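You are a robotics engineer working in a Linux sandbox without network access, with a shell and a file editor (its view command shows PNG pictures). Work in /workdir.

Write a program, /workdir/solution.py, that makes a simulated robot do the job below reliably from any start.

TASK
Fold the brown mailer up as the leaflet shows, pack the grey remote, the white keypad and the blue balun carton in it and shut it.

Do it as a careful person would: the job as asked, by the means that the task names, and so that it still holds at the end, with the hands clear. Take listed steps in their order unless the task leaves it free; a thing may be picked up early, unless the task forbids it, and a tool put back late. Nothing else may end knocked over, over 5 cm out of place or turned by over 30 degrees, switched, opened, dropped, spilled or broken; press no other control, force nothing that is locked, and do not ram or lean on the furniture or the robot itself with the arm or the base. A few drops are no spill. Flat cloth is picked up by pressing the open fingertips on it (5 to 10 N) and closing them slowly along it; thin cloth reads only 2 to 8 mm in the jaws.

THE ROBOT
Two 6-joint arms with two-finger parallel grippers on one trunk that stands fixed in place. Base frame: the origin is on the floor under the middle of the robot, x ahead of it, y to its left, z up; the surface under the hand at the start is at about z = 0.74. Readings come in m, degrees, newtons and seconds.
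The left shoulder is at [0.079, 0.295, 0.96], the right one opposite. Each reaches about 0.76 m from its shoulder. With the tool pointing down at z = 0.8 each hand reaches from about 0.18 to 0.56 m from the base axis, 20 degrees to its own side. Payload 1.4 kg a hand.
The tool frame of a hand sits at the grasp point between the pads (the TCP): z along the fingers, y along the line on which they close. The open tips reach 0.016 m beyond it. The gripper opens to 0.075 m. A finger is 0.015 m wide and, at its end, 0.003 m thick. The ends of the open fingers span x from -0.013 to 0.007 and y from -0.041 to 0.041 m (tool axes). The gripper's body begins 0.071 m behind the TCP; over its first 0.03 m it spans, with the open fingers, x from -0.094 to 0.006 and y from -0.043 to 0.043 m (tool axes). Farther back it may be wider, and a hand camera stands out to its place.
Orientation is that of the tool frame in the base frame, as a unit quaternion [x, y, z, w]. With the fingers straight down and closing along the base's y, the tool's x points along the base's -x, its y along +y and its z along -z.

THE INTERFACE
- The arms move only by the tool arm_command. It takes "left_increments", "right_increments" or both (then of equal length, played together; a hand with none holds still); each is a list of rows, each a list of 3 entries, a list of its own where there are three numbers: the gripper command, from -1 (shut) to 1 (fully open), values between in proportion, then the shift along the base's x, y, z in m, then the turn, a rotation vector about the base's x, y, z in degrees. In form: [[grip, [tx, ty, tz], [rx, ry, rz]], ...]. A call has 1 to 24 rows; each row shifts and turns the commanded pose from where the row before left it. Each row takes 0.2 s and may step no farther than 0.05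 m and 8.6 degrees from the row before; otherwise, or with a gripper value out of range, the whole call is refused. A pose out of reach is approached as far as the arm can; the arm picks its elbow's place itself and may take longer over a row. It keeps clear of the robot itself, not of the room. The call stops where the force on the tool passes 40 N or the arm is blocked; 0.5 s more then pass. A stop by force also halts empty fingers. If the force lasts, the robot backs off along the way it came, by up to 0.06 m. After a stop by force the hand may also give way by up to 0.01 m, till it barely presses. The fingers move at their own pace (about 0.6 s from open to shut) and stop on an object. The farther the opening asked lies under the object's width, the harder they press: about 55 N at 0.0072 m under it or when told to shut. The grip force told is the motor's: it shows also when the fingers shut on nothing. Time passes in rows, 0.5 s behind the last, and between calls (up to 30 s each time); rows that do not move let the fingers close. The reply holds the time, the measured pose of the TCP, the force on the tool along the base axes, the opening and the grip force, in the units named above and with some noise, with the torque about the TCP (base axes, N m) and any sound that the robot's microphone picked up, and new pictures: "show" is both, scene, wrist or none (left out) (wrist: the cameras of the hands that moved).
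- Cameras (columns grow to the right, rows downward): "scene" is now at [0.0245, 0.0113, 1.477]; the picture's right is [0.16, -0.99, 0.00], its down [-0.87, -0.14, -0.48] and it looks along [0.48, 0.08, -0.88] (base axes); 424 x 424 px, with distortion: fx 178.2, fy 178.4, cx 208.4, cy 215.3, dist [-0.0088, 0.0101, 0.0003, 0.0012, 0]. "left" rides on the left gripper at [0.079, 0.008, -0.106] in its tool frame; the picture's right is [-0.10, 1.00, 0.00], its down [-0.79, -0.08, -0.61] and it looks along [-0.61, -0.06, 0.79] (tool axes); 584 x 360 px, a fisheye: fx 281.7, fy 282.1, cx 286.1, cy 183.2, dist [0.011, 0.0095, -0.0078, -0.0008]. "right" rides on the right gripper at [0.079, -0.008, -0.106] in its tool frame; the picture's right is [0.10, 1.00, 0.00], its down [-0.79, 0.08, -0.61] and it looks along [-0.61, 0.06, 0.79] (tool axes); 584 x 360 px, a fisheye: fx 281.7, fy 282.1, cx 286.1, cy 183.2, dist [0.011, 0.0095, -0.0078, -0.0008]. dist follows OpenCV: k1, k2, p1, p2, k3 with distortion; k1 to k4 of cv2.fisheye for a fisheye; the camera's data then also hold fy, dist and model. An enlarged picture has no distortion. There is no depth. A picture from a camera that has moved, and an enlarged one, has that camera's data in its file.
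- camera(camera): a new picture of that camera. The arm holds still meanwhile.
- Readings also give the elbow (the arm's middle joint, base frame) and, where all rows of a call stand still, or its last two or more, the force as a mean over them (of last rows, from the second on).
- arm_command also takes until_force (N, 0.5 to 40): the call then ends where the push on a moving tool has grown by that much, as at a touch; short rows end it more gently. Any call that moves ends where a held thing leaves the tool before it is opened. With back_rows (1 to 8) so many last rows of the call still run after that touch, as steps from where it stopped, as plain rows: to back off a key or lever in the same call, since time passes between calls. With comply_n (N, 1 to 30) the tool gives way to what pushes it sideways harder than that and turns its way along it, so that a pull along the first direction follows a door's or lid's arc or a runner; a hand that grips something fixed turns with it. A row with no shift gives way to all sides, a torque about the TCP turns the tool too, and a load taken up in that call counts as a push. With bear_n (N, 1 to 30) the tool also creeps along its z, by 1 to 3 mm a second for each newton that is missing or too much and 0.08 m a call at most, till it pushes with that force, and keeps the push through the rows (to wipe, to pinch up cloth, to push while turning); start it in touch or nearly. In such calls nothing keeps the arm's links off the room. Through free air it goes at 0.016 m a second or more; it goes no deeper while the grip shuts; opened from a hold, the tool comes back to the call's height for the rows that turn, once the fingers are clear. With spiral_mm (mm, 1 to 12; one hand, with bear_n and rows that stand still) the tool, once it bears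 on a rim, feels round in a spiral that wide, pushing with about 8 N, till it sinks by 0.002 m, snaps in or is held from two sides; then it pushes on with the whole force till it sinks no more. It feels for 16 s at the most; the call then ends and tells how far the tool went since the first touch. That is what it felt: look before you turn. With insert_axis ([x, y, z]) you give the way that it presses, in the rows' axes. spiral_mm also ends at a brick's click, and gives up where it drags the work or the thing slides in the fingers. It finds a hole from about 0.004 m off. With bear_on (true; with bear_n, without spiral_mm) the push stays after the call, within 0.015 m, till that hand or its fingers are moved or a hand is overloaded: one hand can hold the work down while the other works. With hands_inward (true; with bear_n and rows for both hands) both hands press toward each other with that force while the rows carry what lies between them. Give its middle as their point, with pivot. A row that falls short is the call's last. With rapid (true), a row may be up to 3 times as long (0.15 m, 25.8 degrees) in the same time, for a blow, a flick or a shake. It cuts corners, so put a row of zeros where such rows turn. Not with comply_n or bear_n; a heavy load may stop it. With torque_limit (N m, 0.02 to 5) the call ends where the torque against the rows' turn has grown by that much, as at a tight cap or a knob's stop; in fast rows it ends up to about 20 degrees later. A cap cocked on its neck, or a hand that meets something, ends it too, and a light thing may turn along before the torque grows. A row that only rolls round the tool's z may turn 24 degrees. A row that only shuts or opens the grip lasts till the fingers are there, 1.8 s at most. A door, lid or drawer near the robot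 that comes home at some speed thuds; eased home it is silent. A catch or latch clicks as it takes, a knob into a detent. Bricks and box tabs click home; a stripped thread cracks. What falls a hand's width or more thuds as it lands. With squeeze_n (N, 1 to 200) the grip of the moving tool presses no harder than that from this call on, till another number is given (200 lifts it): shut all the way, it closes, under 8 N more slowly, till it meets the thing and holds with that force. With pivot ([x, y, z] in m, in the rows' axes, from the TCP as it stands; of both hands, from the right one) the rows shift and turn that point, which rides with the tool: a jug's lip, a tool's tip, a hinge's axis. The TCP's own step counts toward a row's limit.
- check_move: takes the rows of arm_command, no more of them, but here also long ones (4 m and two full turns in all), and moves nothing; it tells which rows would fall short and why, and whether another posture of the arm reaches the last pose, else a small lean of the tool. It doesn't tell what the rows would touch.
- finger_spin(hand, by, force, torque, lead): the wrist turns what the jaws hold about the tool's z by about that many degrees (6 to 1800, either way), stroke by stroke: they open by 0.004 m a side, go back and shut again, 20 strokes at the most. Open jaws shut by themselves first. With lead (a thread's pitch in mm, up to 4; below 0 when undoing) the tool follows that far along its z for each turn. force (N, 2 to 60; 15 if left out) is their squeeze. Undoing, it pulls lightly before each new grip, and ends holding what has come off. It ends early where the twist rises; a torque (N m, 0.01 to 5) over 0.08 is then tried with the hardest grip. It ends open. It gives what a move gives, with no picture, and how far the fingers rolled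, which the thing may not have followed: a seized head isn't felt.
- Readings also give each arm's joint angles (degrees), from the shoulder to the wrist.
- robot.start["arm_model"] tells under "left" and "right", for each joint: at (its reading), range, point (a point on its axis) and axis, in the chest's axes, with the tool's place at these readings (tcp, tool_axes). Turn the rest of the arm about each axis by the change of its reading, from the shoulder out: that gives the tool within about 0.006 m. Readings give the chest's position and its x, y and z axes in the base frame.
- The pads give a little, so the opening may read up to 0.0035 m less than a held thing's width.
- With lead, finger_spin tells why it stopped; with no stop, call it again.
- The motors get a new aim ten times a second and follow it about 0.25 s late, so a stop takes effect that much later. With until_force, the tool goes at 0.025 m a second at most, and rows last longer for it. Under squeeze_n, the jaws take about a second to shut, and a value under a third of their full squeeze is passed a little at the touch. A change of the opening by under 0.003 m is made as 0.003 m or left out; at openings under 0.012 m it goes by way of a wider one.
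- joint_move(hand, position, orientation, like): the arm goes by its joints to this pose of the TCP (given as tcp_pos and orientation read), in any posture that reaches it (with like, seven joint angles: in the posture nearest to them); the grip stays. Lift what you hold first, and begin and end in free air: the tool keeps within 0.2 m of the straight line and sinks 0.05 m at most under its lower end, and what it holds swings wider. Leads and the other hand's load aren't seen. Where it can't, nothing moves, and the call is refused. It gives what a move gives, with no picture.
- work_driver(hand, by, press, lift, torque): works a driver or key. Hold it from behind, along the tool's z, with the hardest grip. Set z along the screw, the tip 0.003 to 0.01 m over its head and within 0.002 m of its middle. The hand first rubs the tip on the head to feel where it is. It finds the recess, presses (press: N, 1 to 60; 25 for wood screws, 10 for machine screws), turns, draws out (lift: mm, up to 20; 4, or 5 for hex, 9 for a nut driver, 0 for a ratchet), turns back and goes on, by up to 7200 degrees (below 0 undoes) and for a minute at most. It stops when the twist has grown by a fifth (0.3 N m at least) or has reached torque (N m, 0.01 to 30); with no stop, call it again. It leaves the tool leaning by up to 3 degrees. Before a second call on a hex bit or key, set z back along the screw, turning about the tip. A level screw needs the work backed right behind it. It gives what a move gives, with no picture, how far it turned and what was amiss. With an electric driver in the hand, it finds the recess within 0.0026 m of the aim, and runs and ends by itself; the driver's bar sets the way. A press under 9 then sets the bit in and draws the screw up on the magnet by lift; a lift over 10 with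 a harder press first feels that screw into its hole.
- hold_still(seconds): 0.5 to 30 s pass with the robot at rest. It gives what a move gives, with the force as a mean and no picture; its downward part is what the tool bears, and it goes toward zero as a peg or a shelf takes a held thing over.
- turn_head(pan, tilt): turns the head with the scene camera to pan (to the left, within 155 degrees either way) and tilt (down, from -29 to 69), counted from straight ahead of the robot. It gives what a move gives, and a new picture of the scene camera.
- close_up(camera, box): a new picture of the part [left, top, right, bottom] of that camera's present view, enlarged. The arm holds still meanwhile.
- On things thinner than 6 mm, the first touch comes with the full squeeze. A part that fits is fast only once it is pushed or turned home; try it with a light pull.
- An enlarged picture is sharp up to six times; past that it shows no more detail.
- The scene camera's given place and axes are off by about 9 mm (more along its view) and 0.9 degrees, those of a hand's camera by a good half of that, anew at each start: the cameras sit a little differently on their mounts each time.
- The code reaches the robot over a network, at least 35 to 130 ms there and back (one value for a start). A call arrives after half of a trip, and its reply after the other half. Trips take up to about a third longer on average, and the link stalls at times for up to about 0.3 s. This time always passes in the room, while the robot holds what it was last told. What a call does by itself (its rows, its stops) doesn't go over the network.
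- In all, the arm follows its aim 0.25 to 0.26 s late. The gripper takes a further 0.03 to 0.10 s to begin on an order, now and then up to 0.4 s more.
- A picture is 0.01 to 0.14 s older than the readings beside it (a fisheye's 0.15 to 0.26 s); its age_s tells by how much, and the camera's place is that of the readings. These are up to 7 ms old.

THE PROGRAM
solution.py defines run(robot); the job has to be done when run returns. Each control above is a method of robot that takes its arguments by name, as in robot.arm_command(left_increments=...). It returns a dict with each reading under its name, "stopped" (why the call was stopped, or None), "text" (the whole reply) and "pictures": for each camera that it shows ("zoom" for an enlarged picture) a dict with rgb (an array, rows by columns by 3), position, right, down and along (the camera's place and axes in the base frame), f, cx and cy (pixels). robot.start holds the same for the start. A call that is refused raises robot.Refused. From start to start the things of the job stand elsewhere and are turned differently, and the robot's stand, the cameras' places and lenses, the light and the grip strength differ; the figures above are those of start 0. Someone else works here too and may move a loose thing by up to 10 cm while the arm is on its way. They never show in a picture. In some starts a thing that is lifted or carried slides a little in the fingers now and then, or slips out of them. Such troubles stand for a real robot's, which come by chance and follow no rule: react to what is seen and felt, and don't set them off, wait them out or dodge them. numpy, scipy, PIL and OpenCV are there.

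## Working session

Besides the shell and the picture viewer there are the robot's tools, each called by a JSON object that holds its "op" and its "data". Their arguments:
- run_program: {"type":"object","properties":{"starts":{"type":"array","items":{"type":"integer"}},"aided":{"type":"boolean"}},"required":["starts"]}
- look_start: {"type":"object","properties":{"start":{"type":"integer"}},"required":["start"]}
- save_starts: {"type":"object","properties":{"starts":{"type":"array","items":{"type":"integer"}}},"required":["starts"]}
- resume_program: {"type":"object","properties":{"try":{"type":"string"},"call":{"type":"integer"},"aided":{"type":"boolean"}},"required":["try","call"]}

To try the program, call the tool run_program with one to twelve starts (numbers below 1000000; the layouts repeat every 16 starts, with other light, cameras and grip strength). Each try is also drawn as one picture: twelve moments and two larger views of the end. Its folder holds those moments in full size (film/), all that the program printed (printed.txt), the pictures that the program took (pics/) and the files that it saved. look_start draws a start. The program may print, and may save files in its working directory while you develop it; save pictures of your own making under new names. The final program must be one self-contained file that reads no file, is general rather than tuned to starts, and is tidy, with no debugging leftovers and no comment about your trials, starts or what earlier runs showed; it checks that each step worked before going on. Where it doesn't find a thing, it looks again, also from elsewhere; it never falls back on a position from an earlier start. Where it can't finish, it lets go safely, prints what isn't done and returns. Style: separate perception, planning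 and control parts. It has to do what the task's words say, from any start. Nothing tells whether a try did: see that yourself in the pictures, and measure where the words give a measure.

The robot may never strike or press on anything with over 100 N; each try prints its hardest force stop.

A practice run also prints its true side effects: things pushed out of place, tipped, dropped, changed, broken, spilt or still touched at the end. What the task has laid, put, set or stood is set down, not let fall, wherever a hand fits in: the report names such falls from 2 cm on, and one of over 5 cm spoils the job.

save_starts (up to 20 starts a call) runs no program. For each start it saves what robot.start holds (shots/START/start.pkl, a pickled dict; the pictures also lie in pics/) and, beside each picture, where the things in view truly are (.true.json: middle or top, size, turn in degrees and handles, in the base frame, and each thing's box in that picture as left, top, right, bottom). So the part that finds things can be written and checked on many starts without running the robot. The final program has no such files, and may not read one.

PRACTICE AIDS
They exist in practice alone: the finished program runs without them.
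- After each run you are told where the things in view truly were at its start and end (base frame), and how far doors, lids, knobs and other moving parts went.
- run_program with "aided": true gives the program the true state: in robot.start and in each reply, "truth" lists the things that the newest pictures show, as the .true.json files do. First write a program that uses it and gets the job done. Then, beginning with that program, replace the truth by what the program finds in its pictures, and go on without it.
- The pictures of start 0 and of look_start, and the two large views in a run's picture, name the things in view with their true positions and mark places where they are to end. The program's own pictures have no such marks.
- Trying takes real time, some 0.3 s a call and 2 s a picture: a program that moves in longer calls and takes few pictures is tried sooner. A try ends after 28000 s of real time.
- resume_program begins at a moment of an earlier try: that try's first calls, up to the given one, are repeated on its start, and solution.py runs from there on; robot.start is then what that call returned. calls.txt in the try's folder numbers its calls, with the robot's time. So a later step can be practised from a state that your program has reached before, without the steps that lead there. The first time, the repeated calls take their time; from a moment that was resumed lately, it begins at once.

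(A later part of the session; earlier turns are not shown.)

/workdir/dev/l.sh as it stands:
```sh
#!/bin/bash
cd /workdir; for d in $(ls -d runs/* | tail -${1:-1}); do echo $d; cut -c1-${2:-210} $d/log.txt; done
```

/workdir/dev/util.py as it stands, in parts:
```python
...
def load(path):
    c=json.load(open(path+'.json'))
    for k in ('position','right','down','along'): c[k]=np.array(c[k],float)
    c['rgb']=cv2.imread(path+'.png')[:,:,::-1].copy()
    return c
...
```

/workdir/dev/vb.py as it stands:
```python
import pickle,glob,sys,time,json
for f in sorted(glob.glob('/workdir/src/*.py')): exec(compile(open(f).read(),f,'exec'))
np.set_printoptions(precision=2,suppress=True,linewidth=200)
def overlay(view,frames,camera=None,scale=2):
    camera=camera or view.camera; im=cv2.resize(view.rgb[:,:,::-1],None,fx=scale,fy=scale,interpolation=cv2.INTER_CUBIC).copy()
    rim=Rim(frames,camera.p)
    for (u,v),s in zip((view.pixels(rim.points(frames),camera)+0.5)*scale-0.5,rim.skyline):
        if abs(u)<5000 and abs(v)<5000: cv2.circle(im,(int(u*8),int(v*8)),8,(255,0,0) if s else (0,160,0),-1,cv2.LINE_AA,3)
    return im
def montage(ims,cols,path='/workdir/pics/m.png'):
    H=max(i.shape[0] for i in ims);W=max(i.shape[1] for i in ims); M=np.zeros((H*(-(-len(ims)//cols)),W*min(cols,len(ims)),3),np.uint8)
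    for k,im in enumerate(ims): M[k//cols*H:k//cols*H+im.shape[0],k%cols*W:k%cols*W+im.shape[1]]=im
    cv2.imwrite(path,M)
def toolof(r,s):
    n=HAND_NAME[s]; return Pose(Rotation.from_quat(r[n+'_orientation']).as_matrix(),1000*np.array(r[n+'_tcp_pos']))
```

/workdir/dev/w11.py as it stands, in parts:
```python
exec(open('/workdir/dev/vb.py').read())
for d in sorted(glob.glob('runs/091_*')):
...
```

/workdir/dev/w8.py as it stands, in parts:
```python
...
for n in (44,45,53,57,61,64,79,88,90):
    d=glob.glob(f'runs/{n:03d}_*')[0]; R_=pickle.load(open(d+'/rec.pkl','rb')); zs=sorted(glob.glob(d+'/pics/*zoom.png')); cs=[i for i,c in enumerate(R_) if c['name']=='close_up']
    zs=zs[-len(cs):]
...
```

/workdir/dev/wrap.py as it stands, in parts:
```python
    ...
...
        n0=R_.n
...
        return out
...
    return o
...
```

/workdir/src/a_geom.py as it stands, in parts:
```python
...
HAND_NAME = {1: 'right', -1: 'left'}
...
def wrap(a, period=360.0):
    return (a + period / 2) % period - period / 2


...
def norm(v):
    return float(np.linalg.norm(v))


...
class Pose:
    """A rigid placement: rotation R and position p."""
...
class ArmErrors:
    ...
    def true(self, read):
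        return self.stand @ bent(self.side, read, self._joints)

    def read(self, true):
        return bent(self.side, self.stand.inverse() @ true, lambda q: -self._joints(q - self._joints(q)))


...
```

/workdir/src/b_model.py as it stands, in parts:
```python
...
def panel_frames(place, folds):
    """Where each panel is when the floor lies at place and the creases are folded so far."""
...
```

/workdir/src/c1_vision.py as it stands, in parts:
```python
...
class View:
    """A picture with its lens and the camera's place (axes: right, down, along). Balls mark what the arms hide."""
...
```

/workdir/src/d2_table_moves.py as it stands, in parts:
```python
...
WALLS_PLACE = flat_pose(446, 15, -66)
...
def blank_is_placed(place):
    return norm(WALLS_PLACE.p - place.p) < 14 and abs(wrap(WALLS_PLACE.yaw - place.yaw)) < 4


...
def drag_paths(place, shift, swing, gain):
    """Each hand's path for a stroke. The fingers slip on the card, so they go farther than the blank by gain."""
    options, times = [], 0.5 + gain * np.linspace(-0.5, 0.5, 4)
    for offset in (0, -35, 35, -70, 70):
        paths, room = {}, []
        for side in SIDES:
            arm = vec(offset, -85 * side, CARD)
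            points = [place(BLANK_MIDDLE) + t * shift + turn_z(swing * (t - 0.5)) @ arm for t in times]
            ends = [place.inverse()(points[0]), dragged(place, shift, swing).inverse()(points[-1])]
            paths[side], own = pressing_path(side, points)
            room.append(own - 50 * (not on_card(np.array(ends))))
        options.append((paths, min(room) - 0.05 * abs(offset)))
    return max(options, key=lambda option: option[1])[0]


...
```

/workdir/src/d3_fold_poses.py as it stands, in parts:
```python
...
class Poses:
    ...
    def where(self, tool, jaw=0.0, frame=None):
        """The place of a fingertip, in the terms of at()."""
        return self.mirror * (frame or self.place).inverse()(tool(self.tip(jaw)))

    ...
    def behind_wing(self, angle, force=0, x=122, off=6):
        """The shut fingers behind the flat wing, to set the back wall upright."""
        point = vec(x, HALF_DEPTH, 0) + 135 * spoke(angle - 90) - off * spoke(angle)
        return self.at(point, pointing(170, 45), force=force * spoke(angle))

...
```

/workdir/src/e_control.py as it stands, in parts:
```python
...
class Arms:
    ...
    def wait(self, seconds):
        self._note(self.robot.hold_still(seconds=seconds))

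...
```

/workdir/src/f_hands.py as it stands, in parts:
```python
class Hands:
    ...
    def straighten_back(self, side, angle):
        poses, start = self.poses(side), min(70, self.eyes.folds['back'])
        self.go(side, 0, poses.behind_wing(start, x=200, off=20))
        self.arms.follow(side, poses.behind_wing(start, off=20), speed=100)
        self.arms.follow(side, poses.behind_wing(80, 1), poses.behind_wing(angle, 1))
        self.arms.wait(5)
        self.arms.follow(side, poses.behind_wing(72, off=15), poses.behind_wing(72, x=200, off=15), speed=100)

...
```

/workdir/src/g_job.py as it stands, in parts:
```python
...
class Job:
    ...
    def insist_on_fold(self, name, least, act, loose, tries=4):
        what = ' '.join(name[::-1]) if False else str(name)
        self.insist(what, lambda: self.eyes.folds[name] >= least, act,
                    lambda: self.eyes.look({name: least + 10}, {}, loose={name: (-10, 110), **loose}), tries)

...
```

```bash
                eyes.look({'back': 14, 'front': 5}, loose={'back': (0, 30)})
            hands.fold_front(start)
            hands.rest(1)

        self.insist_on_fold('front', 70, act, {'back': (0, 30)}, tries=5)
        hands.rest(-1)

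    def fold_back(self):
        eyes, hands = self.eyes, self.hands

        def lift(_):
            hands.press(1, 'floor, clear of the lid')
            eyes.look()
            hands.raise_back()
            hands.rest(-1)

        def bend(_):
            hands.press(1, 'side flap')
            eyes.look()
            hands.fold_back()
            hands.rest(-1)

        self.insist_on_fold('back', 38, lift, {})
        self.insist_on_fold('back', 74, bend, {'lid': (-10, 30), 'front': (50, 100)})
        hands.rest(1)

    def hold_wall(self, side, place=None):
        """Has a hand pinch the front wall, and the mailer stand at place."""
        eyes, hands = self.eyes, self.hands
        if hands.holds[side] != 'front wall':
            if hands.holds[-side]:
                hands.rest(-side)
                eyes.look(loose={'front': (50, 100)})
            hands.release(side)
            hands.pinch_wall(side)
            eyes.folds['front'] = 89.0
            if place:
                hands.shift_mailer(side, place)
            eyes.look()

    def fold_ears(self):
        for side in SIDES:
            for wall in ('back', 'front'):
                def act(_):
                    self.hold_wall(-side, SIDES_PLACE)
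                    self.hands.fold_ear(side, wall)
                    self.hands.rest(side)

                self.insist_on_fold((wall + ' ear', side), 72, act, {'back': (55, 100)})

    def lock_sides(self):
        eyes, hands = self.eyes, self.hands
        for side in (-1, 1):
            outer, top, inner = ((name, side) for name in ('outer', 'top', 'inner'))
            rolled = {outer: 90.0, top: 87.0, inner: 93.0}

            def straighten(attempt):
                self.hold_wall(-side, SIDES_PLACE)
                hands.straighten_back(side, 97 + 6 * attempt)
                hands.rest(side)

            def lift(_):
                self.hold_wall(-side, SIDES_PLACE)
                hands.raise_side(side)
                hands.rest(side)

            def roll(_):
                self.hold_wall(-side, SIDES_PLACE)
                if hands.roll_side(side):
                    self.latched.add(side)
                hands.rest(side)

            def look():
                eyes.look(rolled, {outer: 50, top: 20, inner: 30})
                if eyes.folds[inner] < 75:
                    self.latched.discard(side)
                    eyes.look(loose={outer: (0, 100), top: (0, 90), inner: (0, 100)})

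            self.insist_on_fold('back', 81, straighten, {})
            self.insist('outer', lambda: eyes.folds[outer] > 30, lift, lambda: eyes.look({outer: 45}, {}, loose={outer: (0, 100)}))
            self.insist('inner', lambda: side in self.latched, roll, look)
            eyes.settle_folds({**rolled, ('front ear', side): 90.0, ('back ear', side): 90.0})
        eyes.settle_folds({'front': 89.0, 'back': 90.0})

    def pack(self):
        eyes, hands = self.eyes, self.hands

        def place_mailer(_):
            side = next((s for s in SIDES if hands.holds[s]), -1)
            self.hold_wall(side)
            hands.shift_mailer(side, goal)
            hands.rest(side)

        def look():
            hands.stand_aside()
            eyes.look()
            eyes.find_items([item for item in ITEMS if item not in self.packed])

        goal = packing_place(eyes.plan.xy[eyes.free[:, eyes.plan.cells(vec(0, 0))[1]].argmax(), 0, 0])
        self.insist('mailer placed', lambda: not any(hands.holds.values()) and norm(eyes.place.p - goal.p) < 12, place_mailer, look)
        for level, item in enumerate(ITEMS):
            def act(_):
                side = self.packing_side(item)
                if side is None:
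                    return self.stow(item)
                hands.take(side, item)
                hands.put_in(level)
                self.packed.append(item)
                hands.rest(side)

            self.insist(f'the {item} packed', lambda: item in self.packed, act, look, tries=7)

    def fold_lid_flaps(self):
        eyes, hands = self.eyes, self.hands

        def fold_tuck(_):
            hands.pinch_lid(-1)
            eyes.look()
            hands.fold_tuck(1)
            hands.rest(1)
            hands.rest(-1)

        self.insist_on_fold('tuck', 60, fold_tuck, {'lid': (-15, 30)})
        for side in (-1, 1):
            def fold_wing(_):
                self.hold_wall(-side)
                hands.fold_wing(side)
                hands.rest(side)

            self.insist_on_fold(('wing', side), 80, fold_wing, {'lid': (-15, 30)})
        hands.rest(-1)

    def shut(self):
        eyes, hands = self.eyes, self.hands

        def break_lid(_):
            eyes.look()
            hands.break_lid(1)
            hands.rest(1)

        def act(_):
            hands.shut(1)
            hands.rest(-1)
            hands.rest(1)

        self.insist_on_fold('lid', 20, break_lid, {})
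        self.insist('shut', lambda: eyes.folds['lid'] > 84, act, lambda: eyes.look({'lid': 90, 'tuck': 88}, {'lid': 55, 'tuck': 58}, {'lid': 35}))


def run(robot):
    job = Job(robot)
    steps = job.steps()
    try:
        while steps:
            steps[0][1]()
            steps.pop(0)
        print('The mailer is folded, packed and shut.')
    except (Unfinished, Setback, robot.Refused) as trouble:
        job.hands.withdraw()
        print(f'Stopped at: {trouble}. Not done: ' + '; '.join(name for name, _ in steps) + '.')
E
cat > dev/wrap.py <<'E'
import traceback as _tb, base64 as _b64, zlib as _zl, time as _time
def _short(n): return n if isinstance(n,str) else {'front ear':'fear','back ear':'bear'}.get(n[0],n[0])+'RL'[n[1]<0]
_TN={'remote':'grey remote','keypad':'white keypad','balun carton':'blue balun carton'}
def _fmt(a):
    if isinstance(a,Pose): return '(%.0f,%.0f,%.0f)'%(a.p[0],a.p[1],a.yaw)
    if isinstance(a,float): return '%.0f'%a
    return '' if isinstance(a,(dict,list)) else str(a)
def _moved(c,name):
    f=getattr(c,name)
    def g(self,*a,**k):
        n0=R_.n
        try: out=f(self,*a,**k)
        except Setback as e: dbg('>',name,*map(_fmt,a),'#%d-%d'%(n0,R_.n),'SETBACK',str(e)[:110]); raise
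        if R_.n>n0: dbg('>',name,*map(_fmt,a),'#%d-%d t%.0f'%(n0,R_.n,R_.t),_fmt(out) if isinstance(out,(bool,np.bool_)) else '')
        return out
    setattr(c,name,g)
for _n in [n for n in vars(Hands) if n[0]!='_' and n not in ('poses','room','go','rest','release','stand_aside','carry')]: _moved(Hands,_n)
_fit=Tracker.fit; _LOOKS=[]
def _fit2(self,place,guesses,ranges,far=False):
    P,f,q=_fit(self,place,guesses,ranges,far); t=R_.truth.get('brown mailer'); s=''
    names=[k for k in FOLD_NAMES if k in ranges or any(abs(g[k]-f[k])>6 for g in guesses) or (_short(k) in R_.fresh and abs(R_.ang[_short(k)]-f[k])>7)]
    if t:
        T=R_.box()
        if 'gauge' in _G and _G['gauge'] is not None: e=(_G['gauge']@T).inverse()@P; s='err %.0f,%.0f,%.1f'%(e.p[0],e.p[1],e.yaw)+(' tilt%d'%t['tilt'] if t['tilt']>1 else '')
    dbg('  look #%d'%R_.n,'FAR' if far else '',_fmt(P),'q%.2f'%q,s,' '.join('%s=%.0f'%(_short(k),f[k])+('/%.0f%s'%(R_.ang[_short(k)],'' if _short(k) in R_.fresh else '?') if _short(k) in R_.ang else '') for k in names))
    v=self.view; _LOOKS.append(dict(n=R_.n,png=cv2.imencode('.png',v.rgb)[1],cam=(v.camera.R,v.camera.p),f=v.focus,c=v.centre,hidden=np.packbits(v.hidden),place=(place.R,place.p),guesses=guesses,ranges=ranges,far=far,out=(P.R,P.p,f,q),
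        truth=t and _G.get('gauge') and ((_G['gauge']@T).R,(_G['gauge']@T).p),ang=dict(R_.ang),fresh=set(R_.fresh)))
    return P,f,q
Tracker.fit=_fit2; _G={}
_cal=Eyes.calibrate
def _cal2(self,s):
    out=_cal(self,s)
    if R_.truth: _G['gauge']=self.place@R_.box().inverse(); dbg('gauge',self.place.p-R_.box().p,_G['gauge'].yaw)
    return out
Eyes.calibrate=_cal2
_note=Eyes._note_item
def _note2(self,item,place):
    t=R_.truth.get(_TN[item]); s=''
    if t and place and _G.get('gauge'): T=_G['gauge']@flat_pose(1000*t['centre'][0],1000*t['centre'][1],t['yaw']+90); e=T.inverse()@place; s='err %.0f,%.0f,%.0f'%(e.p[0],e.p[1],wrap(e.yaw,180))
    old=self.__dict__.setdefault('_said',{}).get(item)
    if not place or not old or norm(old.p-place.p)>3: dbg('  item #%d'%R_.n,item,_fmt(place),s)
    self._said[item]=place
    return _note(self,item,place)
Eyes._note_item=_note2
class _P(_pickle.Pickler):
    def persistent_id(s,o): return 'robot' if o is R_ else None
    def reducer_override(s,o):
        return (_make,(type(o).__name__,),o.__dict__) if type(o).__name__ in _CLS else NotImplemented
_CLS=('Pose','Arms','Eyes','Hands','Job','View','Plan','ArmErrors')
def _dump(o):
    if o is R_: return ('@robot',)
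    if type(o).__name__ in _CLS:
        if id(o) in _seen: return ('@ref',id(o))
        _seen.add(id(o)); d=dict(o.__dict__)
        if isinstance(o,View): d={k:(np.zeros(v.shape[:2],bool) if k=='light' else v) for k,v in d.items() if k in('camera','focus','centre','fisheye','distortion','light')}
        if isinstance(o,Plan): d={k:(np.zeros(v.shape,bool) if k=='light' else v) for k,v in d.items() if k in('low','cell','xy','height','light')}
        if isinstance(o,Arms): d['reading']={k:v for k,v in d['reading'].items() if k not in('pictures','truth','text','arm_model')}
        return ('@obj',type(o).__name__,id(o),_dump(d))
    if isinstance(o,dict): return {k:_dump(v) for k,v in o.items()}
    if isinstance(o,(list,tuple)): return type(o)(_dump(v) for v in o)
    return o
def _load(o,memo):
    if isinstance(o,tuple) and o and isinstance(o[0],str) and o[0][:1]=='@':
        if o[0]=='@robot': return R_
        if o[0]=='@ref': return memo[o[1]]
        x=memo[o[2]]=object.__new__(globals()[o[1]]); x.__dict__.update(_load(o[3],memo)); return x
    if isinstance(o,dict): return {k:_load(v,memo) for k,v in o.items()}
    if isinstance(o,(list,tuple)): return type(o)(_load(v,memo) for v in o)
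    return o
def _save(job,k):
    global _seen; _seen=set()
    open('state_%d.b64'%R_.n,'wb').write(_b64.b64encode(_zl.compress(_pickle.dumps(_dump((k,job,_G,R_.n,R_.truth,R_.ang))))))
_insist=Job.insist
def _insist2(self,what,done,*a,**k):
    if not done(): _save(self,_G['k']); dbg('--',what,'#%d'%R_.n)
    return _insist(self,what,done,*a,**k)
Job.insist=_insist2
_print=print
def print(*a): dbg('PRINT',*a)
def run(robot):
    global R_,r,A
    R_=r=Rec(robot,STATE is None); k=0; t0=_time.process_time()
    try:
        if STATE:
            k,job,g,R_.n,tr,an=_load(_pickle.loads(_zl.decompress(_b64.b64decode(STATE))),{}); _G.update(g); R_.truth={**tr,**R_.truth}; R_.ang={**an,**R_.ang}
        else: job=Job(R_)
        A=job.arms
        if 'body' in globals(): return body(job)
        for i,(name,step) in list(enumerate(job.steps()))[k:UPTO]:
            _G['k']=i; step()
        _save(job,UPTO); dbg('DONE #%d t%.0f cpu%.0f'%(R_.n,R_.t,_time.process_time()-t0)); _print('DONE')
    except Unfinished as e: dbg('UNFINISHED',e); _print('UNFINISHED',e); job.hands.withdraw()
    except Exception: dbg(_tb.format_exc()[-900:]); _print('CRASH')
    finally: R_.save(); _pickle.dump(_LOOKS,open('looks.pkl','wb'))
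E
python3 - <<'E'
p='/workdir/dev/rec.py'; t=open(p).read()
t=t.replace("def __init__(s, robot):","def __init__(s, robot, fresh=True):").replace("        s.start.update(s.hold_still(seconds=0.5))\n","")
open(p,'w').write(t)
E
cat > dev/mk.sh <<'E'
#!/bin/bash
# mk.sh UPTO [statefile|-] [extra files]
cd /workdir; U=${1:-99}; S=${2:--}; shift; shift
( cat src/*.py dev/rec.py dev/wrap.py; echo "UPTO=$U"; if [ "$S" = - ]; then echo "STATE=None"; else echo "STATE='$(cat $S)'"; fi; [ $# -gt 0 ] && cat "$@" ) > solution.py; python3 -m py_compile solution.py
E
dev/mk.sh 99
```

```text
(no output)
```

{"op": "run_program", "data": {"starts": [8], "aided": true}}

```text
start 8: the program ran to its end; ended at 598 s after 331 calls; force stops 0; side effects: none; picture: runs/092_start8/film.png
truly, at the start (base frame, m): brown mailer middle [0.404, -0.056, 0.741], turned -81.0 degrees; grey remote middle [0.433, 0.285, 0.748], turned -63.0 degrees; brown mailer inside top [0.408, -0.055, 0.743], turned -81.0 degrees; white keypad middle [0.31, -0.368, 0.748], turned 151.0 degrees; blue balun carton middle [0.486, -0.356, 0.748], turned 136.0 degrees; brown mailer left front ear middle [0.298, 0.049, 0.741], turned to -0.0 degrees (shut 90.0, open 0.0); brown mailer right front ear middle [0.334, -0.188, 0.741], turned to -0.0 degrees (shut 90.0, open 0.0); brown mailer left outer wall middle [0.384, 0.075, 0.741], turned to -0.0 degrees (shut 90.0, open 0.0); brown mailer left wall top middle [0.378, 0.111, 0.741], turned to 0.0 degrees (shut 90.0, open 0.0); brown mailer front wall middle [0.315, -0.069, 0.741], turned to 0.0 degrees (shut 90.0, open 0.0); brown mailer right wall top middle [0.429, -0.223, 0.741], turned to 0.0 degrees (shut 90.0, open 0.0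); brown mailer right inner wall middle [0.435, -0.259, 0.741], turned to 0.0 degrees (shut 90.0, open 0.0); brown mailer left inner wall middle [0.372, 0.147, 0.741], turned to 0.0 degrees (shut 90.0, open 0.0); brown mailer right outer wall middle [0.424, -0.186, 0.741], turned to -0.0 degrees (shut 90.0, open 0.0); brown mailer left back ear middle [0.473, 0.076, 0.741], turned to 0.0 degrees (shut 90.0, open 0.0); brown mailer right back ear middle [0.509, -0.161, 0.741], turned to 0.0 degrees (shut 90.0, open 0.0)
truly, at the end (base frame, m): brown mailer middle [0.393, -0.021, 0.741], turned -91.0 degrees; grey remote middle [0.437, 0.309, 0.748], turned -92.0 degrees; brown mailer inside top [0.397, -0.021, 0.743], turned -91.0 degrees; white keypad middle [0.31, -0.368, 0.748], turned 151.0 degrees; blue balun carton middle [0.486, -0.356, 0.748], turned 136.0 degrees; brown mailer right inner wall middle [0.388, -0.226, 0.742], turned to 0.3 degrees (shut 90.0, open 0.0); brown mailer left inner wall middle [0.398, 0.184, 0.742], turned to -0.1 degrees (shut 90.0, open 0.0); brown mailer right wall top middle [0.389, -0.19, 0.742], turned to -0.4 degrees (shut 90.0, open 0.0); brown mailer left wall top middle [0.397, 0.148, 0.742], turned to -0.1 degrees (shut 90.0, open 0.0); brown mailer right front ear middle [0.35, -0.115, 0.779], turned to 90.1 degrees (shut 90.0, open 0.0); brown mailer right outer wall middle [0.39, -0.153, 0.742], turned to 0.1 degrees (shut 90.0, open 0.0); brown mailer right lid wing middle [0.477, -0.135, 0.86], turned to 0.1 degrees (shut 90.0, open 0.0); brown mailer left front ear middle [0.354, 0.075, 0.779], turned to 90.1 degrees (shut 90.0, open 0.0); brown mailer left outer wall middle [0.396, 0.111, 0.742], turned to 0.1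 degrees (shut 90.0, open 0.0); brown mailer left lid wing middle [0.473, 0.088, 0.862], turned to 21.0 degrees (shut 90.0, open 0.0); brown mailer right back ear middle [0.431, -0.118, 0.779], turned to 87.4 degrees (shut 90.0, open 0.0)
truly, parts that move: brown mailer left front ear turns from 90 (shut) to 0 (open) degrees: -0 at the start, -0.2 to 151.1 on the way, 90.1 at the end; brown mailer right front ear turns from 90 (shut) to 0 (open) degrees: -0 at the start, -0 to 151.5 on the way, 90.1 at the end; brown mailer left outer wall turns from 90 (shut) to 0 (open) degrees: -0 at the start, -0 to 2.2 on the way, 0.1 at the end; brown mailer left wall top turns from 90 (shut) to 0 (open) degrees: 0 at the start, -0.1 to 0 on the way, -0.1 at the end; brown mailer front wall turns from 90 (shut) to 0 (open) degrees: 0 at the start, -0.5 to 132.6 on the way, 73.9 at the end; brown mailer right wall top turns from 90 (shut) to 0 (open) degrees: 0 at the start, -0.8 to 0 on the way, -0.4 at the end; brown mailer right inner wall turns from 90 (shut) to 0 (open) degrees: 0 at the start, 0 to 0.8 on the way, 0.3 at the end; brown mailer left inner wall turns from 90 (shut) to 0 (open) degrees: 0 at the start, -0.1 to 0 on the way, -0.1 at the end
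UNFINISHED back
```

```bash
cd /workdir; dev/l.sh 1 170
```

```text
runs/092_start8
-- calibration #0
  look #4  (400,-46,-81) q0.93  
  item #6 remote (426,292,28) 
  item #7 keypad (310,-358,57) 
  item #8 balun carton (480,-342,47) 
> look_round #8-46 t71 
  look #47  (401,-47,-81) q0.93  
gauge [ 7.6 13.4  0. ] 1.4
  item #49 remote (430,298,29) err -3,0,1
  item #50 keypad (328,-358,60) err -0,3,-2
  item #51 balun carton (502,-340,48) err -1,0,1
-- the remote out of the way #51
> take -1 remote (0, -15, 15, -30, 30) #51-63 t91 
> put_down (434,324,0) #63-68 t98 
  look #72  (412,-42,-80) q0.93 err -0,0,-0.0 
  item #74 remote (434,322,2) err -2,-1,3
-- the blank in the middle #76
> slide  #76-94 t130 
  look #96  (443,18,-71) q0.94 err -0,-0,0.6 
> slide  #96-112 t153 
  look #114  (443,18,-71) q0.93 err 0,0,0.0 
> slide  #114-131 t177 
  look #133  (444,18,-70) q0.93 err 0,-0,0.6 
-- front #133
> press -1 back panel #133-140 t189 
  look #141  (444,17,-70) q0.93 err 1,-0,0.6 
> peel 7 13 #141-150 t205 False
> peel 4 13 #150-160 t225 True
> reach_under_front #160-167 t234 
> press -1 floor, clear of the front #167-175 t244 
  look #176  (446,18,-68) q0.78 err -0,-1,0.5 front=13/20 back=15/13 fearR=9/0
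> fold_front 1 #176-179 t262 
  look #181  (452,18,-65) q0.94 err -0,0,0.1 front=73/74 back=14/14 fearR=2/-0? wingL=-9/0
-- back #183
> press 1 floor, clear of the lid #183-189 t281 
  look #190  (451,20,-66) q0.94 err -1,-1,0.1 
> raise_back #190-199 t306 
  look #201  (454,19,-67) q0.85 err -1,-0,0.8 back=52/46 lid=-7/1
-- back #201
> press 1 side flap #201-209 t322 
  look #210  (453,19,-67) q0.89 err -1,0,0.6 lid=-7/1
  NOTE 215 left hand out of reach, approached as far as the arm can : row 6 (row 6: the arm can't take that pose from this posture; short by 0.01 m and 1.0 degrees)
> fold_back #210-218 t349 
  look #220  (453,19,-67) q0.98 err -0,-0,0.7 front=73/73 back=80/80 lid=3/1
-- ('back ear', 1) #222
> pinch_wall -1 #222-229 t366 
> shift_mailer -1 (400,-10,-90) #229-230 t368 
  look #231  (405,-11,-89) q0.98 err -0,1,0.4 
> fold_ear 1 back #231-240 t394 
  look #242  (403,-13,-91) q0.97 err -0,1,0.1 back=70/71 bearR=88/88
-- ('front ear', 1) #242
> fold_ear 1 front #242-251 t421 
  look #253  (403,-12,-90) q0.97 err 0,1,0.2 back=71/71 fearR=95/90
-- ('back ear', -1) #253
  look #257  (402,-13,-90) q0.97 err -0,1,0.4 front=73/74?
> pinch_wall 1 #257-264 t443 
> shift_mailer 1 (400,-10,-90) #264-265 t444 
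  look #266  (403,-10,-90) q0.96 err -0,-0,0.5 
> fold_ear -1 back #266-274 t468 
  look #276  (402,-10,-91) q0.97 err 0,0,0.1 back=72/72 bearL=85/84
-- ('front ear', -1) #276
> fold_ear -1 front #276-284 t496 
  look #286  (403,-11,-91) q0.95 err 0,0,-0.3 back=72/73 fearL=91/90
-- back #286
> straighten_back -1 97 #286-294 t518 
  look #296  (403,-11,-91) q0.95 err 1,-0,-0.1 back=80/81
> straighten_back -1 103 #296-305 t541 
  look #307  (402,-10,-90) q0.95 err 1,-1,0.2 back=80/81
> straighten_back -1 109 #307-316 t564 
  look #318  (401,-9,-90) q0.95 err 0,-0,-0.1 back=80/80
> straighten_back -1 115 #318-326 t587 
  look #328  (400,-8,-90) q0.95 err 1,0,0.1 back=80/81 wingL=22/21?
UNFINISHED back
> withdraw #328-331 t598 
```

```bash
cd /workdir; ls runs/092_start8/*.b64 | tr '\n' ' '; du -h runs/092_start8/state_286.b64; sed -n '285,288p' runs/092_start8/calls.txt | cut -c1-150
cat > dev/sub.py <<'E'
import glob
def sub(a,b,n=1):
    hits=[p for p in sorted(glob.glob('/workdir/src/*.py')) if a in open(p).read()]
    assert len(hits)==1,(hits,a[:80]); t=open(hits[0]).read(); assert n==0 or t.count(a)==n,(t.count(a),a[:80]); open(hits[0],'w').write(t.replace(a,b))
def swap(start,end,new):
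    """replace from start up to (not including) end"""
    hits=[p for p in sorted(glob.glob('/workdir/src/*.py')) if start in open(p).read()]
    assert len(hits)==1,(hits,start); t=open(hits[0]).read(); assert t.count(start)==1,start; i=t.index(start); j=t.index(end,i+len(start)) if end else len(t); open(hits[0],'w').write(t[:i]+new+t[j:])
E
python3 - <<'E'
exec(open('/workdir/dev/sub.py').read())
sub("hands.straighten_back(side, 97 + 6 * attempt)","hands.straighten_back(side, 97 + 2 * attempt)")
sub("self.insist_on_fold('back', 81, straighten, {})","self.insist_on_fold('back', 77, straighten, {})")
sub("""poses.behind_wing(angle, 1))
        self.arms.wait(5)""","""poses.behind_wing(angle, 1))
        self.arms.wait(8)""")
sub("abs(wrap(WALLS_PLACE.yaw - place.yaw)) < 4","abs(wrap(WALLS_PLACE.yaw - place.yaw)) < 5")
sub("options, times = [], 0.5 + gain * np.linspace(-0.5, 0.5, 4)","""gain += 8 / (norm(shift) + 1.5 * abs(swing))
    options, times = [], 0.5 + gain * np.linspace(-0.5, 0.5, 4)""")
sub("The fingers slip on the card, so they go farther than the blank by gain.","The fingers bend and slip, so they go farther than the blank by gain and a bit.")
E
dev/mk.sh 99 runs/092_start8/state_286.b64
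```

```text
runs/092_start8/state_0.b64 runs/092_start8/state_133.b64 runs/092_start8/state_183.b64 runs/092_start8/state_201.b64 runs/092_start8/state_222.b64 runs/092_start8/state_242.b64 runs/092_start8/state_253.b64 runs/092_start8/state_276.b64 runs/092_start8/state_286.b64 runs/092_start8/state_51.b64 runs/092_start8/state_76.b64 136K	runs/092_start8/state_286.b64
285 498.5 s arm_command
286 498.6 s close_up
287 503.3 s arm_command
288 504.4 s hold_still
```

{"op": "resume_program", "data": {"try": "092_start8", "call": 286, "aided": true}}

```text
start 8: the program ran to its end; ended at 1185 s after 396 calls; force stops 0; side effects: none; picture: runs/093_start8/film.png
truly, at the start (base frame, m): brown mailer middle [0.404, -0.056, 0.741], turned -81.0 degrees; grey remote middle [0.433, 0.285, 0.748], turned -63.0 degrees; brown mailer inside top [0.408, -0.055, 0.743], turned -81.0 degrees; white keypad middle [0.31, -0.368, 0.748], turned 151.0 degrees; blue balun carton middle [0.486, -0.356, 0.748], turned 136.0 degrees; brown mailer left front ear middle [0.298, 0.049, 0.741], turned to -0.0 degrees (shut 90.0, open 0.0); brown mailer right front ear middle [0.334, -0.188, 0.741], turned to -0.0 degrees (shut 90.0, open 0.0); brown mailer left outer wall middle [0.384, 0.075, 0.741], turned to -0.0 degrees (shut 90.0, open 0.0); brown mailer left wall top middle [0.378, 0.111, 0.741], turned to 0.0 degrees (shut 90.0, open 0.0); brown mailer front wall middle [0.315, -0.069, 0.741], turned to 0.0 degrees (shut 90.0, open 0.0); brown mailer right wall top middle [0.429, -0.223, 0.741], turned to 0.0 degrees (shut 90.0, open 0.0); brown mailer right inner wall middle [0.435, -0.259, 0.741], turned to 0.0 degrees (shut 90.0, open 0.0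); brown mailer left inner wall middle [0.372, 0.147, 0.741], turned to 0.0 degrees (shut 90.0, open 0.0); brown mailer right outer wall middle [0.424, -0.186, 0.741], turned to -0.0 degrees (shut 90.0, open 0.0); brown mailer left back ear middle [0.473, 0.076, 0.741], turned to 0.0 degrees (shut 90.0, open 0.0); brown mailer right back ear middle [0.509, -0.161, 0.741], turned to 0.0 degrees (shut 90.0, open 0.0)
truly, at the end (base frame, m): brown mailer middle [0.402, -0.034, 0.741], turned -104.0 degrees; grey remote middle [0.412, -0.034, 0.751], turned 166.0 degrees; brown mailer inside top [0.406, -0.035, 0.743], turned -104.0 degrees; brown mailer right wall top middle [0.379, -0.127, 0.808], turned to 90.5 degrees (shut 90.0, open 0.0); brown mailer right outer wall middle [0.378, -0.13, 0.775], turned to 89.6 degrees (shut 90.0, open 0.0); brown mailer right front ear middle [0.348, -0.119, 0.774], turned to 89.5 degrees (shut 90.0, open 0.0); brown mailer right inner wall middle [0.38, -0.123, 0.775], turned to 88.8 degrees (shut 90.0, open 0.0); brown mailer right lid wing middle [0.383, -0.118, 0.781], turned to 92.0 degrees (shut 90.0, open 0.0); brown mailer right back ear middle [0.409, -0.134, 0.773], turned to 89.5 degrees (shut 90.0, open 0.0); brown mailer left front ear middle [0.395, 0.066, 0.774], turned to 89.5 degrees (shut 90.0, open 0.0); brown mailer left wall top middle [0.425, 0.058, 0.809], turned to 86.9 degrees (shut 90.0, open 0.0); brown mailer left outer wall middle [0.426, 0.061, 0.775], turned to 89.6 degrees (shut 90.0, open 0.0); brown mailer left inner wall middle [0.425, 0.054, 0.776], turned to 92.5 degrees (shut 90.0, open 0.0); brown mailer left lid wing middle [0.425, 0.048, 0.781], turned to 92.9 degrees (shut 90.0, open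 0.0); brown mailer lid middle [0.403, -0.034, 0.806], turned to 91.5 degrees (shut 90.0, open 0.0); brown mailer front wall middle [0.347, -0.02, 0.775], turned to 89.4 degrees (shut 90.0, open 0.0)
truly, parts that move: brown mailer left front ear turns from 90 (shut) to 0 (open) degrees: -0 at the start, -0.2 to 151.1 on the way, 89.5 at the end; brown mailer right front ear turns from 90 (shut) to 0 (open) degrees: -0 at the start, -0 to 151.5 on the way, 89.5 at the end; brown mailer left outer wall turns from 90 (shut) to 0 (open) degrees: -0 at the start, -0 to 90.5 on the way, 89.6 at the end; brown mailer left wall top turns from 90 (shut) to 0 (open) degrees: 0 at the start, -0.7 to 89.2 on the way, 86.9 at the end; brown mailer front wall turns from 90 (shut) to 0 (open) degrees: 0 at the start, -0.5 to 132.6 on the way, 89.4 at the end; brown mailer right wall top turns from 90 (shut) to 0 (open) degrees: 0 at the start, -0.8 to 99.5 on the way, 90.5 at the end; brown mailer right inner wall turns from 90 (shut) to 0 (open) degrees: 0 at the start, 0 to 109.1 on the way, 88.8 at the end; brown mailer left inner wall turns from 90 (shut) to 0 (open) degrees: 0 at the start, -0.1 to 124.3 on the way, 92.5 at the end
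UNFINISHED shut
```

```bash
cd /workdir; dev/l.sh 1 170
```

```text
runs/093_start8
-- back #286
> straighten_back -1 97 #286-294 t519 
  look #296  (403,-11,-91) q0.95 err 1,0,-0.1 back=80/81
-- outer #296
> raise_side -1 #296-308 t545 
  look #310  (400,-13,-92) q0.96 err -0,-1,-0.1 outerL=47/46
-- inner #310
  STOP 323 stopped in row 1 (left hand): the held thing left the tool; the commanded pose is now the 
  STOP 324 stopped in row 1 (left hand): the held thing left the tool; the commanded pose is now the 
  STOP 325 stopped in row 1 (left hand): the held thing left the tool; the commanded pose is now the 
  STOP 326 stopped in row 1 (left hand): the held thing left the tool; the commanded pose is now the 
  NOTE 342 heard : click, click
> roll_side -1 #310-345 t599 True
  look #347  (410,-14,-92) q0.72 err -0,-1,0.5 back=82/88 outerL=90/90 topL=85/89 innerL=93/91
-- outer #347
  look #351  (412,-16,-92) q0.99 err 1,1,0.4 front=87/87?
> pinch_wall -1 #351-358 t618 
> shift_mailer -1 (400,-10,-90) #358-359 t619 
  look #360  (400,-11,-91) q0.99 err -0,0,0.1 
> raise_side 1 #360-372 t642 
  look #374  (402,-6,-89) q0.97 err 0,1,0.1 outerR=45/88?
-- inner #374
  STOP 389 stopped in row 1 (right hand): the held thing left the tool; the commanded pose is now the
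  STOP 390 stopped in row 1 (right hand): the held thing left the tool; the commanded pose is now the
  NOTE 393 heard : click, click
> roll_side 1 #374-400 t681 True
  look #402  (406,-7,-88) q0.99 err 1,1,0.4 outerR=90/90 topR=85/91 innerR=93/88
-- mailer placed #402
> shift_mailer -1 (385,-10,-90) #402-403 t685 
  look #408  (390,-6,-88) q1.00 err 1,0,0.5 
-- the remote packed #412
> take -1 remote #412-424 t709 
> put_in 0 #424-431 t726 
  look #434  (389,-8,-88) q1.00 err 1,1,0.1 
-- the keypad packed #437
  item #440 keypad (330,-356,63) err -3,4,1
> take 1 keypad #437-450 t748 
> put_in 1 #450-458 t764 
  look #461  (389,-8,-88) q1.00 err 1,1,0.1 
-- the balun carton packed #463
> take 1 balun carton #463-476 t786 
> put_in 2 #476-485 t803 
  look #488  (389,-8,-88) q1.00 err 1,1,0.1 
-- tuck #489
> pinch_lid -1 #489-496 t820 
  look #497  (389,-11,-89) q1.00 err 0,1,0.7 
> fold_tuck 1 #497-508 t842 
  look #513  (389,-12,-88) q1.00 err 1,1,0.2 lid=3/1? tuck=-1/-0?
> pinch_lid -1 #513-517 t862 
  look #518  (389,-15,-89) q1.00 err 1,1,0.0 
> fold_tuck 1 #518-533 t888 
  look #538  (391,-16,-89) q1.00 err 1,1,-0.0 lid=3/1? tuck=73/75?
-- ('wing', -1) #538
> pinch_wall 1 #538-545 t910 
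  look #546  (391,-16,-89) q1.00 err 1,1,-0.1 
> fold_wing -1 #546-555 t928 
  look #557  (397,-17,-89) q0.99 err 1,4,0.7 lid=-0/-6? wingL=93/94?
-- ('wing', 1) #557
  look #561  (393,-15,-89) q0.99 err 0,0,-0.3 front=89/89?
> pinch_wall -1 #561-566 t948 
  look #567  (393,-15,-89) q0.99 err -0,0,-0.2 
> fold_wing 1 #567-577 t966 
  look #579  (394,-16,-89) q0.99 err 0,1,-0.3 lid=-0/-6? wingR=94/92?
-- lid #582
  look #583  (394,-16,-89) q0.99 err 0,1,-0.2 
> break_lid 1 #583-595 t1003 
  look #597  (404,-16,-89) q1.00 err 0,1,-0.2 lid=32/31?
-- shut #597
> shut 1 #597-615 t1047 
  look #618  (409,-26,-103) q0.88 err 4,0,0.1 lid=34/91? tuck=70/88?
> shut 1 #618-637 t1092 
  look #640  (409,-25,-103) q0.88 err 4,1,0.1 lid=33/92? tuck=69/88?
> shut 1 #640-658 t1135 
  look #661  (409,-25,-103) q0.88 err 4,1,0.1 lid=33/92? tuck=68/88? wingL=100/93
> shut 1 #661-679 t1178 
  look #682  (410,-25,-103) q0.88 err 4,1,0.1 lid=33/92? tuck=67/88? wingL=102/93
UNFINISHED shut
```

```bash
cd /workdir; cat > dev/lk.py <<'E'
exec(open('/workdir/dev/vb.py').read())
def short(n): return n if isinstance(n,str) else {'front ear':'fear','back ear':'bear'}.get(n[0],n[0])+'RL'[n[1]<0]
def rundir(n): return sorted(glob.glob('/workdir/runs/%s*'%n))[0]
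def looks(n): return pickle.load(open(rundir(n)+'/looks.pkl','rb'))
def recs(n): return pickle.load(open(rundir(n)+'/rec.pkl','rb'))
def viewof(L):
    rgb=cv2.imdecode(L['png'],1); R,p=L['cam']
    v=View(dict(rgb=rgb,f=L['f'][0],fy=L['f'][1],cx=L['c'][0],cy=L['c'][1]),Pose(R,p))
    v.hidden=np.unpackbits(L['hidden'])[:rgb.shape[0]*rgb.shape[1]].reshape(rgb.shape[:2])>0; v.card_redness[v.hidden]=np.nan
    return v
def state(n,k):
    import base64,zlib
    src=open('/workdir/dev/wrap.py').read(); g=globals(); g['R_']=None; exec(src[src.index('def _load'):src.index('def _save')],g)
    return _load(pickle.loads(zlib.decompress(base64.b64decode(open(rundir(n)+'/state_%d.b64'%k).read()))),{})
if __name__=='__main__' and len(sys.argv)>2 and sys.argv[0].endswith('lk.py'):
    ims=[]
    for a in sys.argv[1:]:
        if '_' in a: run_=a; continue
        L=[L for L in looks(run_) if L['n']==int(a.rstrip('r'))][0]; v=viewof(L); R,p,f,q=L['out']
        ims.append(v.rgb[:,:,::-1].copy() if a[-1]=='r' else overlay(v,panel_frames(Pose(R,p),f),scale=1))
    montage(ims,3)
E
python3 dev/lk.py 093_ 497r 513r 538 597 618r 618
```

```text
(no output)
```

View /workdir/pics/m.png

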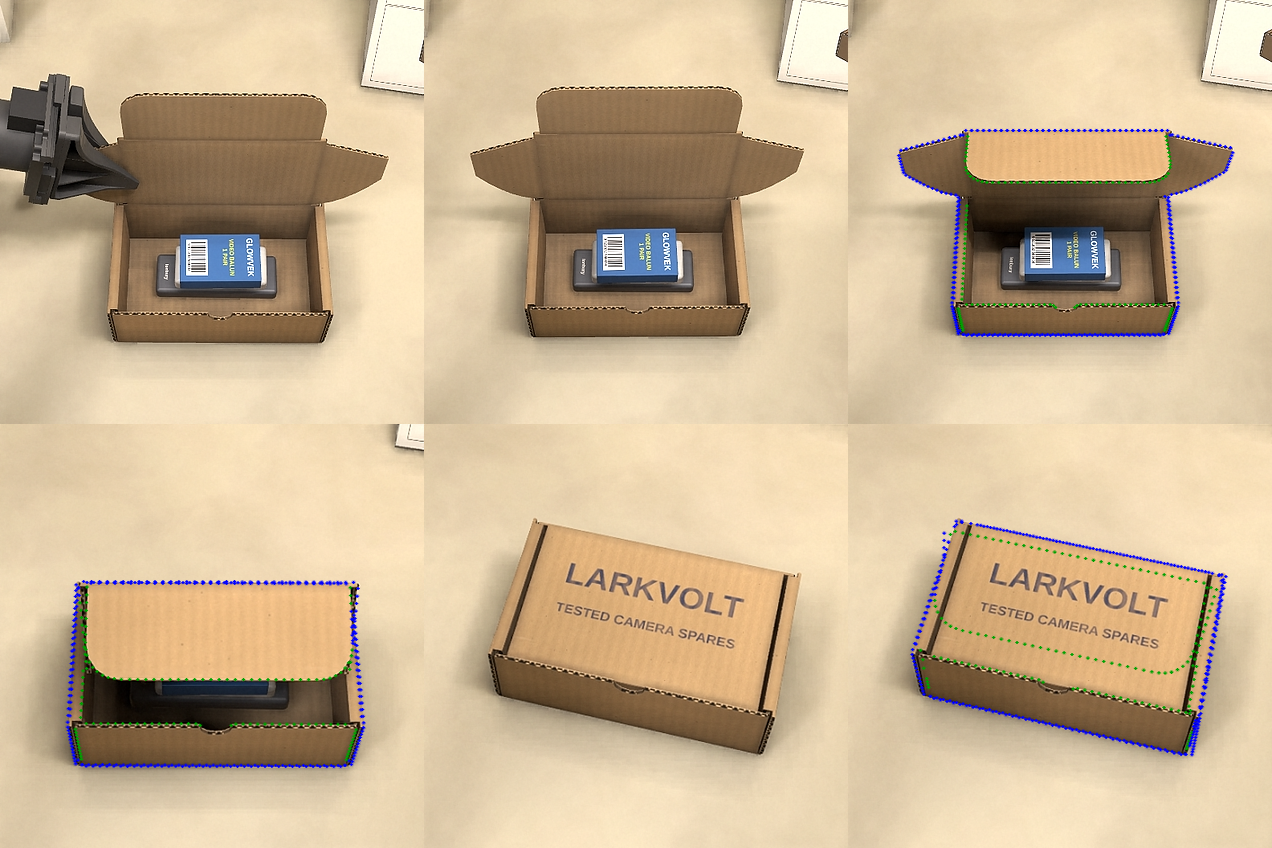

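```bash
cd /workdir; cat > dev/tr.py <<'E'
exec(open('/workdir/dev/lk.py').read().split("if __name__")[0])
np.set_printoptions(precision=0,suppress=True,linewidth=200)
def trace(run_,side,a,b,frame='floor',jaw=1,keys=()):
    ks=sorted(int(f.split('_')[-1][:-4]) for f in glob.glob(rundir(run_)+'/state_*.b64')); k,job,G,*_=state(run_,max([k for k in ks if k<=a and k>0] or [ks[-1]]))
    L=[L for L in looks(run_) if L['n']<=a]; P,f=(Pose(*L[-1]['out'][:2]),L[-1]['out'][2]) if L else (job.eyes.place,job.eyes.folds)
    for c in recs(run_):
        if a<=c['n']<=b and 'left_tcp_pos' in c['r']:
            rd=c['r']; n=HAND_NAME[side]; T=job.arms.errors[side].true(toolof(rd,side)); g=1000*rd[n+'_finger_gap']; po=Poses(side,P,f)
            t=c['box']; bx='' if not t else 'box %.0f %.0f %.0f'%(1000*t['centre'][0],1000*t['centre'][1],t['yaw'])+(' tilt%d'%t['tilt'] if t['tilt']>1 else '')
            print(c['n'],c['name'][:4],po.where(T,jaw*g/2,panel_frames(P,f)[frame]),'gap%.0f'%g,'F',P.R.T@rd[n+'_ft_force']*(side,1,1),' '.join('%s%s%.0f'%(k,'=' if k in c['fresh'] else '?',c['ang'].get(k,np.nan)) for k in keys),bx,(rd['stopped'] or '')[11:45],rd.get('heard',''))
if __name__=='__main__' and sys.argv[0].endswith('tr.py'):
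    a=sys.argv; trace(a[1],int(a[2]),int(a[3]),int(a[4]),a[5],int(a[6]),a[7:])
E
python3 dev/tr.py 093_ 1 498 508 lid 1 tuck lid; python3 dev/tr.py 093_ 1 519 533 lid 1 tuck lid;  python3 dev/tr.py 093_ -1 318 345 floor 1 outerL topL innerL
```

```text
498 arm_ [105. 323. -10.] gap57 F [-2. -7. -3.] tuck=-0 lid=2 box 381 -24 -91  
499 hold [103. 325.  -9.] gap57 F [-2. -6. -2.] tuck=-0 lid=2 box 381 -24 -91  
500 arm_ [ 13. 296.  -3.] gap57 F [ 1. -5.  8.] tuck=0 lid=2 box 381 -24 -91  
501 arm_ [ 19. 282.  26.] gap57 F [-0.  7.  1.] tuck=0 lid=0 box 381 -25 -89  
502 arm_ [ 28. 264.  47.] gap57 F [1. 6. 1.] tuck=0 lid=1 box 382 -25 -90  
503 arm_ [ 28. 244.  53.] gap57 F [-0.  6.  1.] tuck=0 lid=2 box 382 -25 -90  
504 arm_ [ 28. 226.  51.] gap57 F [0. 1. 2.] tuck=0 lid=2 box 382 -25 -90  
505 arm_ [ 27. 216.  38.] gap57 F [ 3. -1. 10.] tuck=-8 lid=2 box 382 -25 -90  
506 arm_ [ 26. 213.  31.] gap57 F [ 4. -4. 10.] tuck=-12 lid=1 box 382 -25 -90  
507 hold [ 26. 213.  30.] gap57 F [ 4. -4.  9.] tuck=-12 lid=1 box 383 -24 -89  
508 arm_ [103. 307.  53.] gap57 F [-2. -6. -3.] tuck=-0 lid=2 box 382 -24 -90  
519 arm_ [106. 325.  -6.] gap57 F [-2. -8. -1.] tuck=-0 lid=3 box 381 -27 -90  
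520 hold [104. 326.  -7.] gap57 F [-0. -7. -2.] tuck=-0 lid=3 box 381 -28 -90  
521 arm_ [103. 325. -15.] gap57 F [-1. -8. -1.] tuck=-0 lid=3 box 381 -28 -90  
522 hold [103. 325. -16.] gap57 F [-1. -7. -2.] tuck=-0 lid=3 box 381 -28 -90  
523 arm_ [103. 325. -12.] gap57 F [2. 7. 2.] tuck=-0 lid=3 box 381 -28 -90  
524 arm_ [ 23. 282.  -7.] gap57 F [-0. -0.  2.] tuck=2 lid=3 box 381 -28 -90  
525 arm_ [ 22. 280.   9.] gap56 F [2. 9. 1.] tuck=17 lid=3 box 382 -27 -91  
526 arm_ [ 22. 275.  19.] gap56 F [2. 8. 5.] tuck=29 lid=3 box 382 -27 -91  
527 arm_ [ 22. 269.  28.] gap56 F [-1.  9.  3.] tuck=45 lid=3 box 382 -27 -91  
528 arm_ [ 22. 259.  36.] gap56 F [-1.  8.  4.] tuck=62 lid=3 box 382 -27 -91  
529 arm_ [ 26. 245.  47.] gap57 F [-1.  4.  4.] tuck=83 lid=4 box 382 -27 -91  
530 arm_ [ 31. 224.  51.] gap57 F [ 1. -0.  5.] tuck=106 lid=4 box 382 -27 -91  
531 arm_ [ 31. 206.  42.] gap57 F [-0. -3.  5.] tuck=127 lid=4 box 382 -28 -91  
532 hold [ 31. 206.  40.] gap57 F [-1.  1.  3.] tuck=129 lid=4 box 383 -28 -90  
533 arm_ [101. 307.  48.] gap57 F [-1. -2. -3.] tuck=75 lid=4 box 384 -28 -90  
318 arm_ [ 53. -14.  87.] gap65 F [ 6. -3.  6.] outerL=90 topL=54 innerL=18 box 394 -26 -93  
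319 arm_ [ 48. -11.  68.] gap55 F [ 2. -2. -1.] outerL=90 topL=64 innerL=35 box 394 -28 -94  
320 arm_ [55. -2. 46.] gap44 F [ 2. -4.  4.] outerL=90 topL=63 innerL=66 box 395 -28 -94  
321 arm_ [58.  8. 28.] gap41 F [ 4. -5.  3.] outerL=90 topL=58 innerL=89 box 395 -28 -94  
322 arm_ [67. 13. 23.] gap38 F [ 4. -5.  5.] outerL=90 topL=55 innerL=102 box 397 -28 -94  
323 arm_ [72. 18. 25.] gap32 F [-1. -1.  0.] outerL=90 topL=50 innerL=110 box 399 -28 -94 row 1 (left hand): the held thing  
324 arm_ [77. 22. 27.] gap24 F [ 2. -3.  3.] outerL=90 topL=51 innerL=114 box 401 -30 -94 row 1 (left hand): the held thing  
325 arm_ [81. 23. 27.] gap17 F [-4. -1.  1.] outerL=90 topL=49 innerL=121 box 402 -30 -94 row 1 (left hand): the held thing  
326 arm_ [88. 23. 27.] gap9 F [-0. -1.  1.] outerL=90 topL=54 innerL=124 box 402 -30 -94 row 1 (left hand): the held thing  
327 arm_ [88. 23. 26.] gap8 F [ 1. -0.  1.] outerL=90 topL=57 innerL=123 box 402 -30 -94  
328 hold [88. 23. 26.] gap8 F [ 0. -1.  1.] outerL=90 topL=57 innerL=122 box 402 -30 -94  
329 arm_ [90. 24. 23.] gap16 F [-3. -2.  3.] outerL=90 topL=55 innerL=122 box 402 -27 -94  
330 arm_ [89. 29. 21.] gap17 F [-1. -4. 13.] outerL=90 topL=56 innerL=121 box 404 -29 -94  
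331 arm_ [89. 31. 20.] gap16 F [  3. -10.  23.] outerL=90 topL=62 innerL=116 box 406 -30 -94  
332 arm_ [89. 30. 19.] gap16 F [ 1. -7. 27.] outerL=90 topL=66 innerL=112 box 406 -30 -94  
333 arm_ [90. 29. 16.] gap16 F [ 3. -7. 27.] outerL=90 topL=69 innerL=108 box 406 -30 -94  
334 hold [90. 29. 16.] gap16 F [ 1. -6. 26.] outerL=90 topL=69 innerL=108 box 406 -30 -94  
335 arm_ [88. 21. 23.] gap12 F [-1. -0. -5.] outerL=90 topL=62 innerL=115 box 402 -27 -93  
336 arm_ [90. 20. 23.] gap8 F [-4.  4.  0.] outerL=90 topL=63 innerL=117 box 401 -27 -93  
337 hold [91. 20. 23.] gap8 F [-2.  3.  0.] outerL=90 topL=63 innerL=117 box 401 -27 -93  
338 arm_ [94. 23. 22.] gap16 F [-4.  1.  2.] outerL=90 topL=61 innerL=119 box 403 -26 -93  
339 arm_ [92. 27. 20.] gap16 F [ 2. -6. 14.] outerL=90 topL=64 innerL=115 box 404 -28 -94  
340 arm_ [92. 28. 19.] gap16 F [ 1. -9. 24.] outerL=90 topL=70 innerL=110 box 405 -29 -94  
341 arm_ [92. 27. 18.] gap16 F [ 0. -7. 27.] outerL=90 topL=76 innerL=104 box 405 -29 -94  
342 arm_ [92. 24. 12.] gap16 F [-0. -5. 27.] outerL=90 topL=84 innerL=96 box 405 -29 -94  click, click
343 hold [92. 24. 12.] gap15 F [-1. -5. 28.] outerL=90 topL=89 innerL=91 box 405 -29 -94  
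344 arm_ [82. 29. 34.] gap24 F [-0.  1. -5.] outerL=90 topL=89 innerL=91 box 404 -28 -94  
345 arm_ [ 83. -26.  84.] gap24 F [-3.  3. -2.] outerL=90 topL=89 innerL=91 box 404 -28 -94  
```

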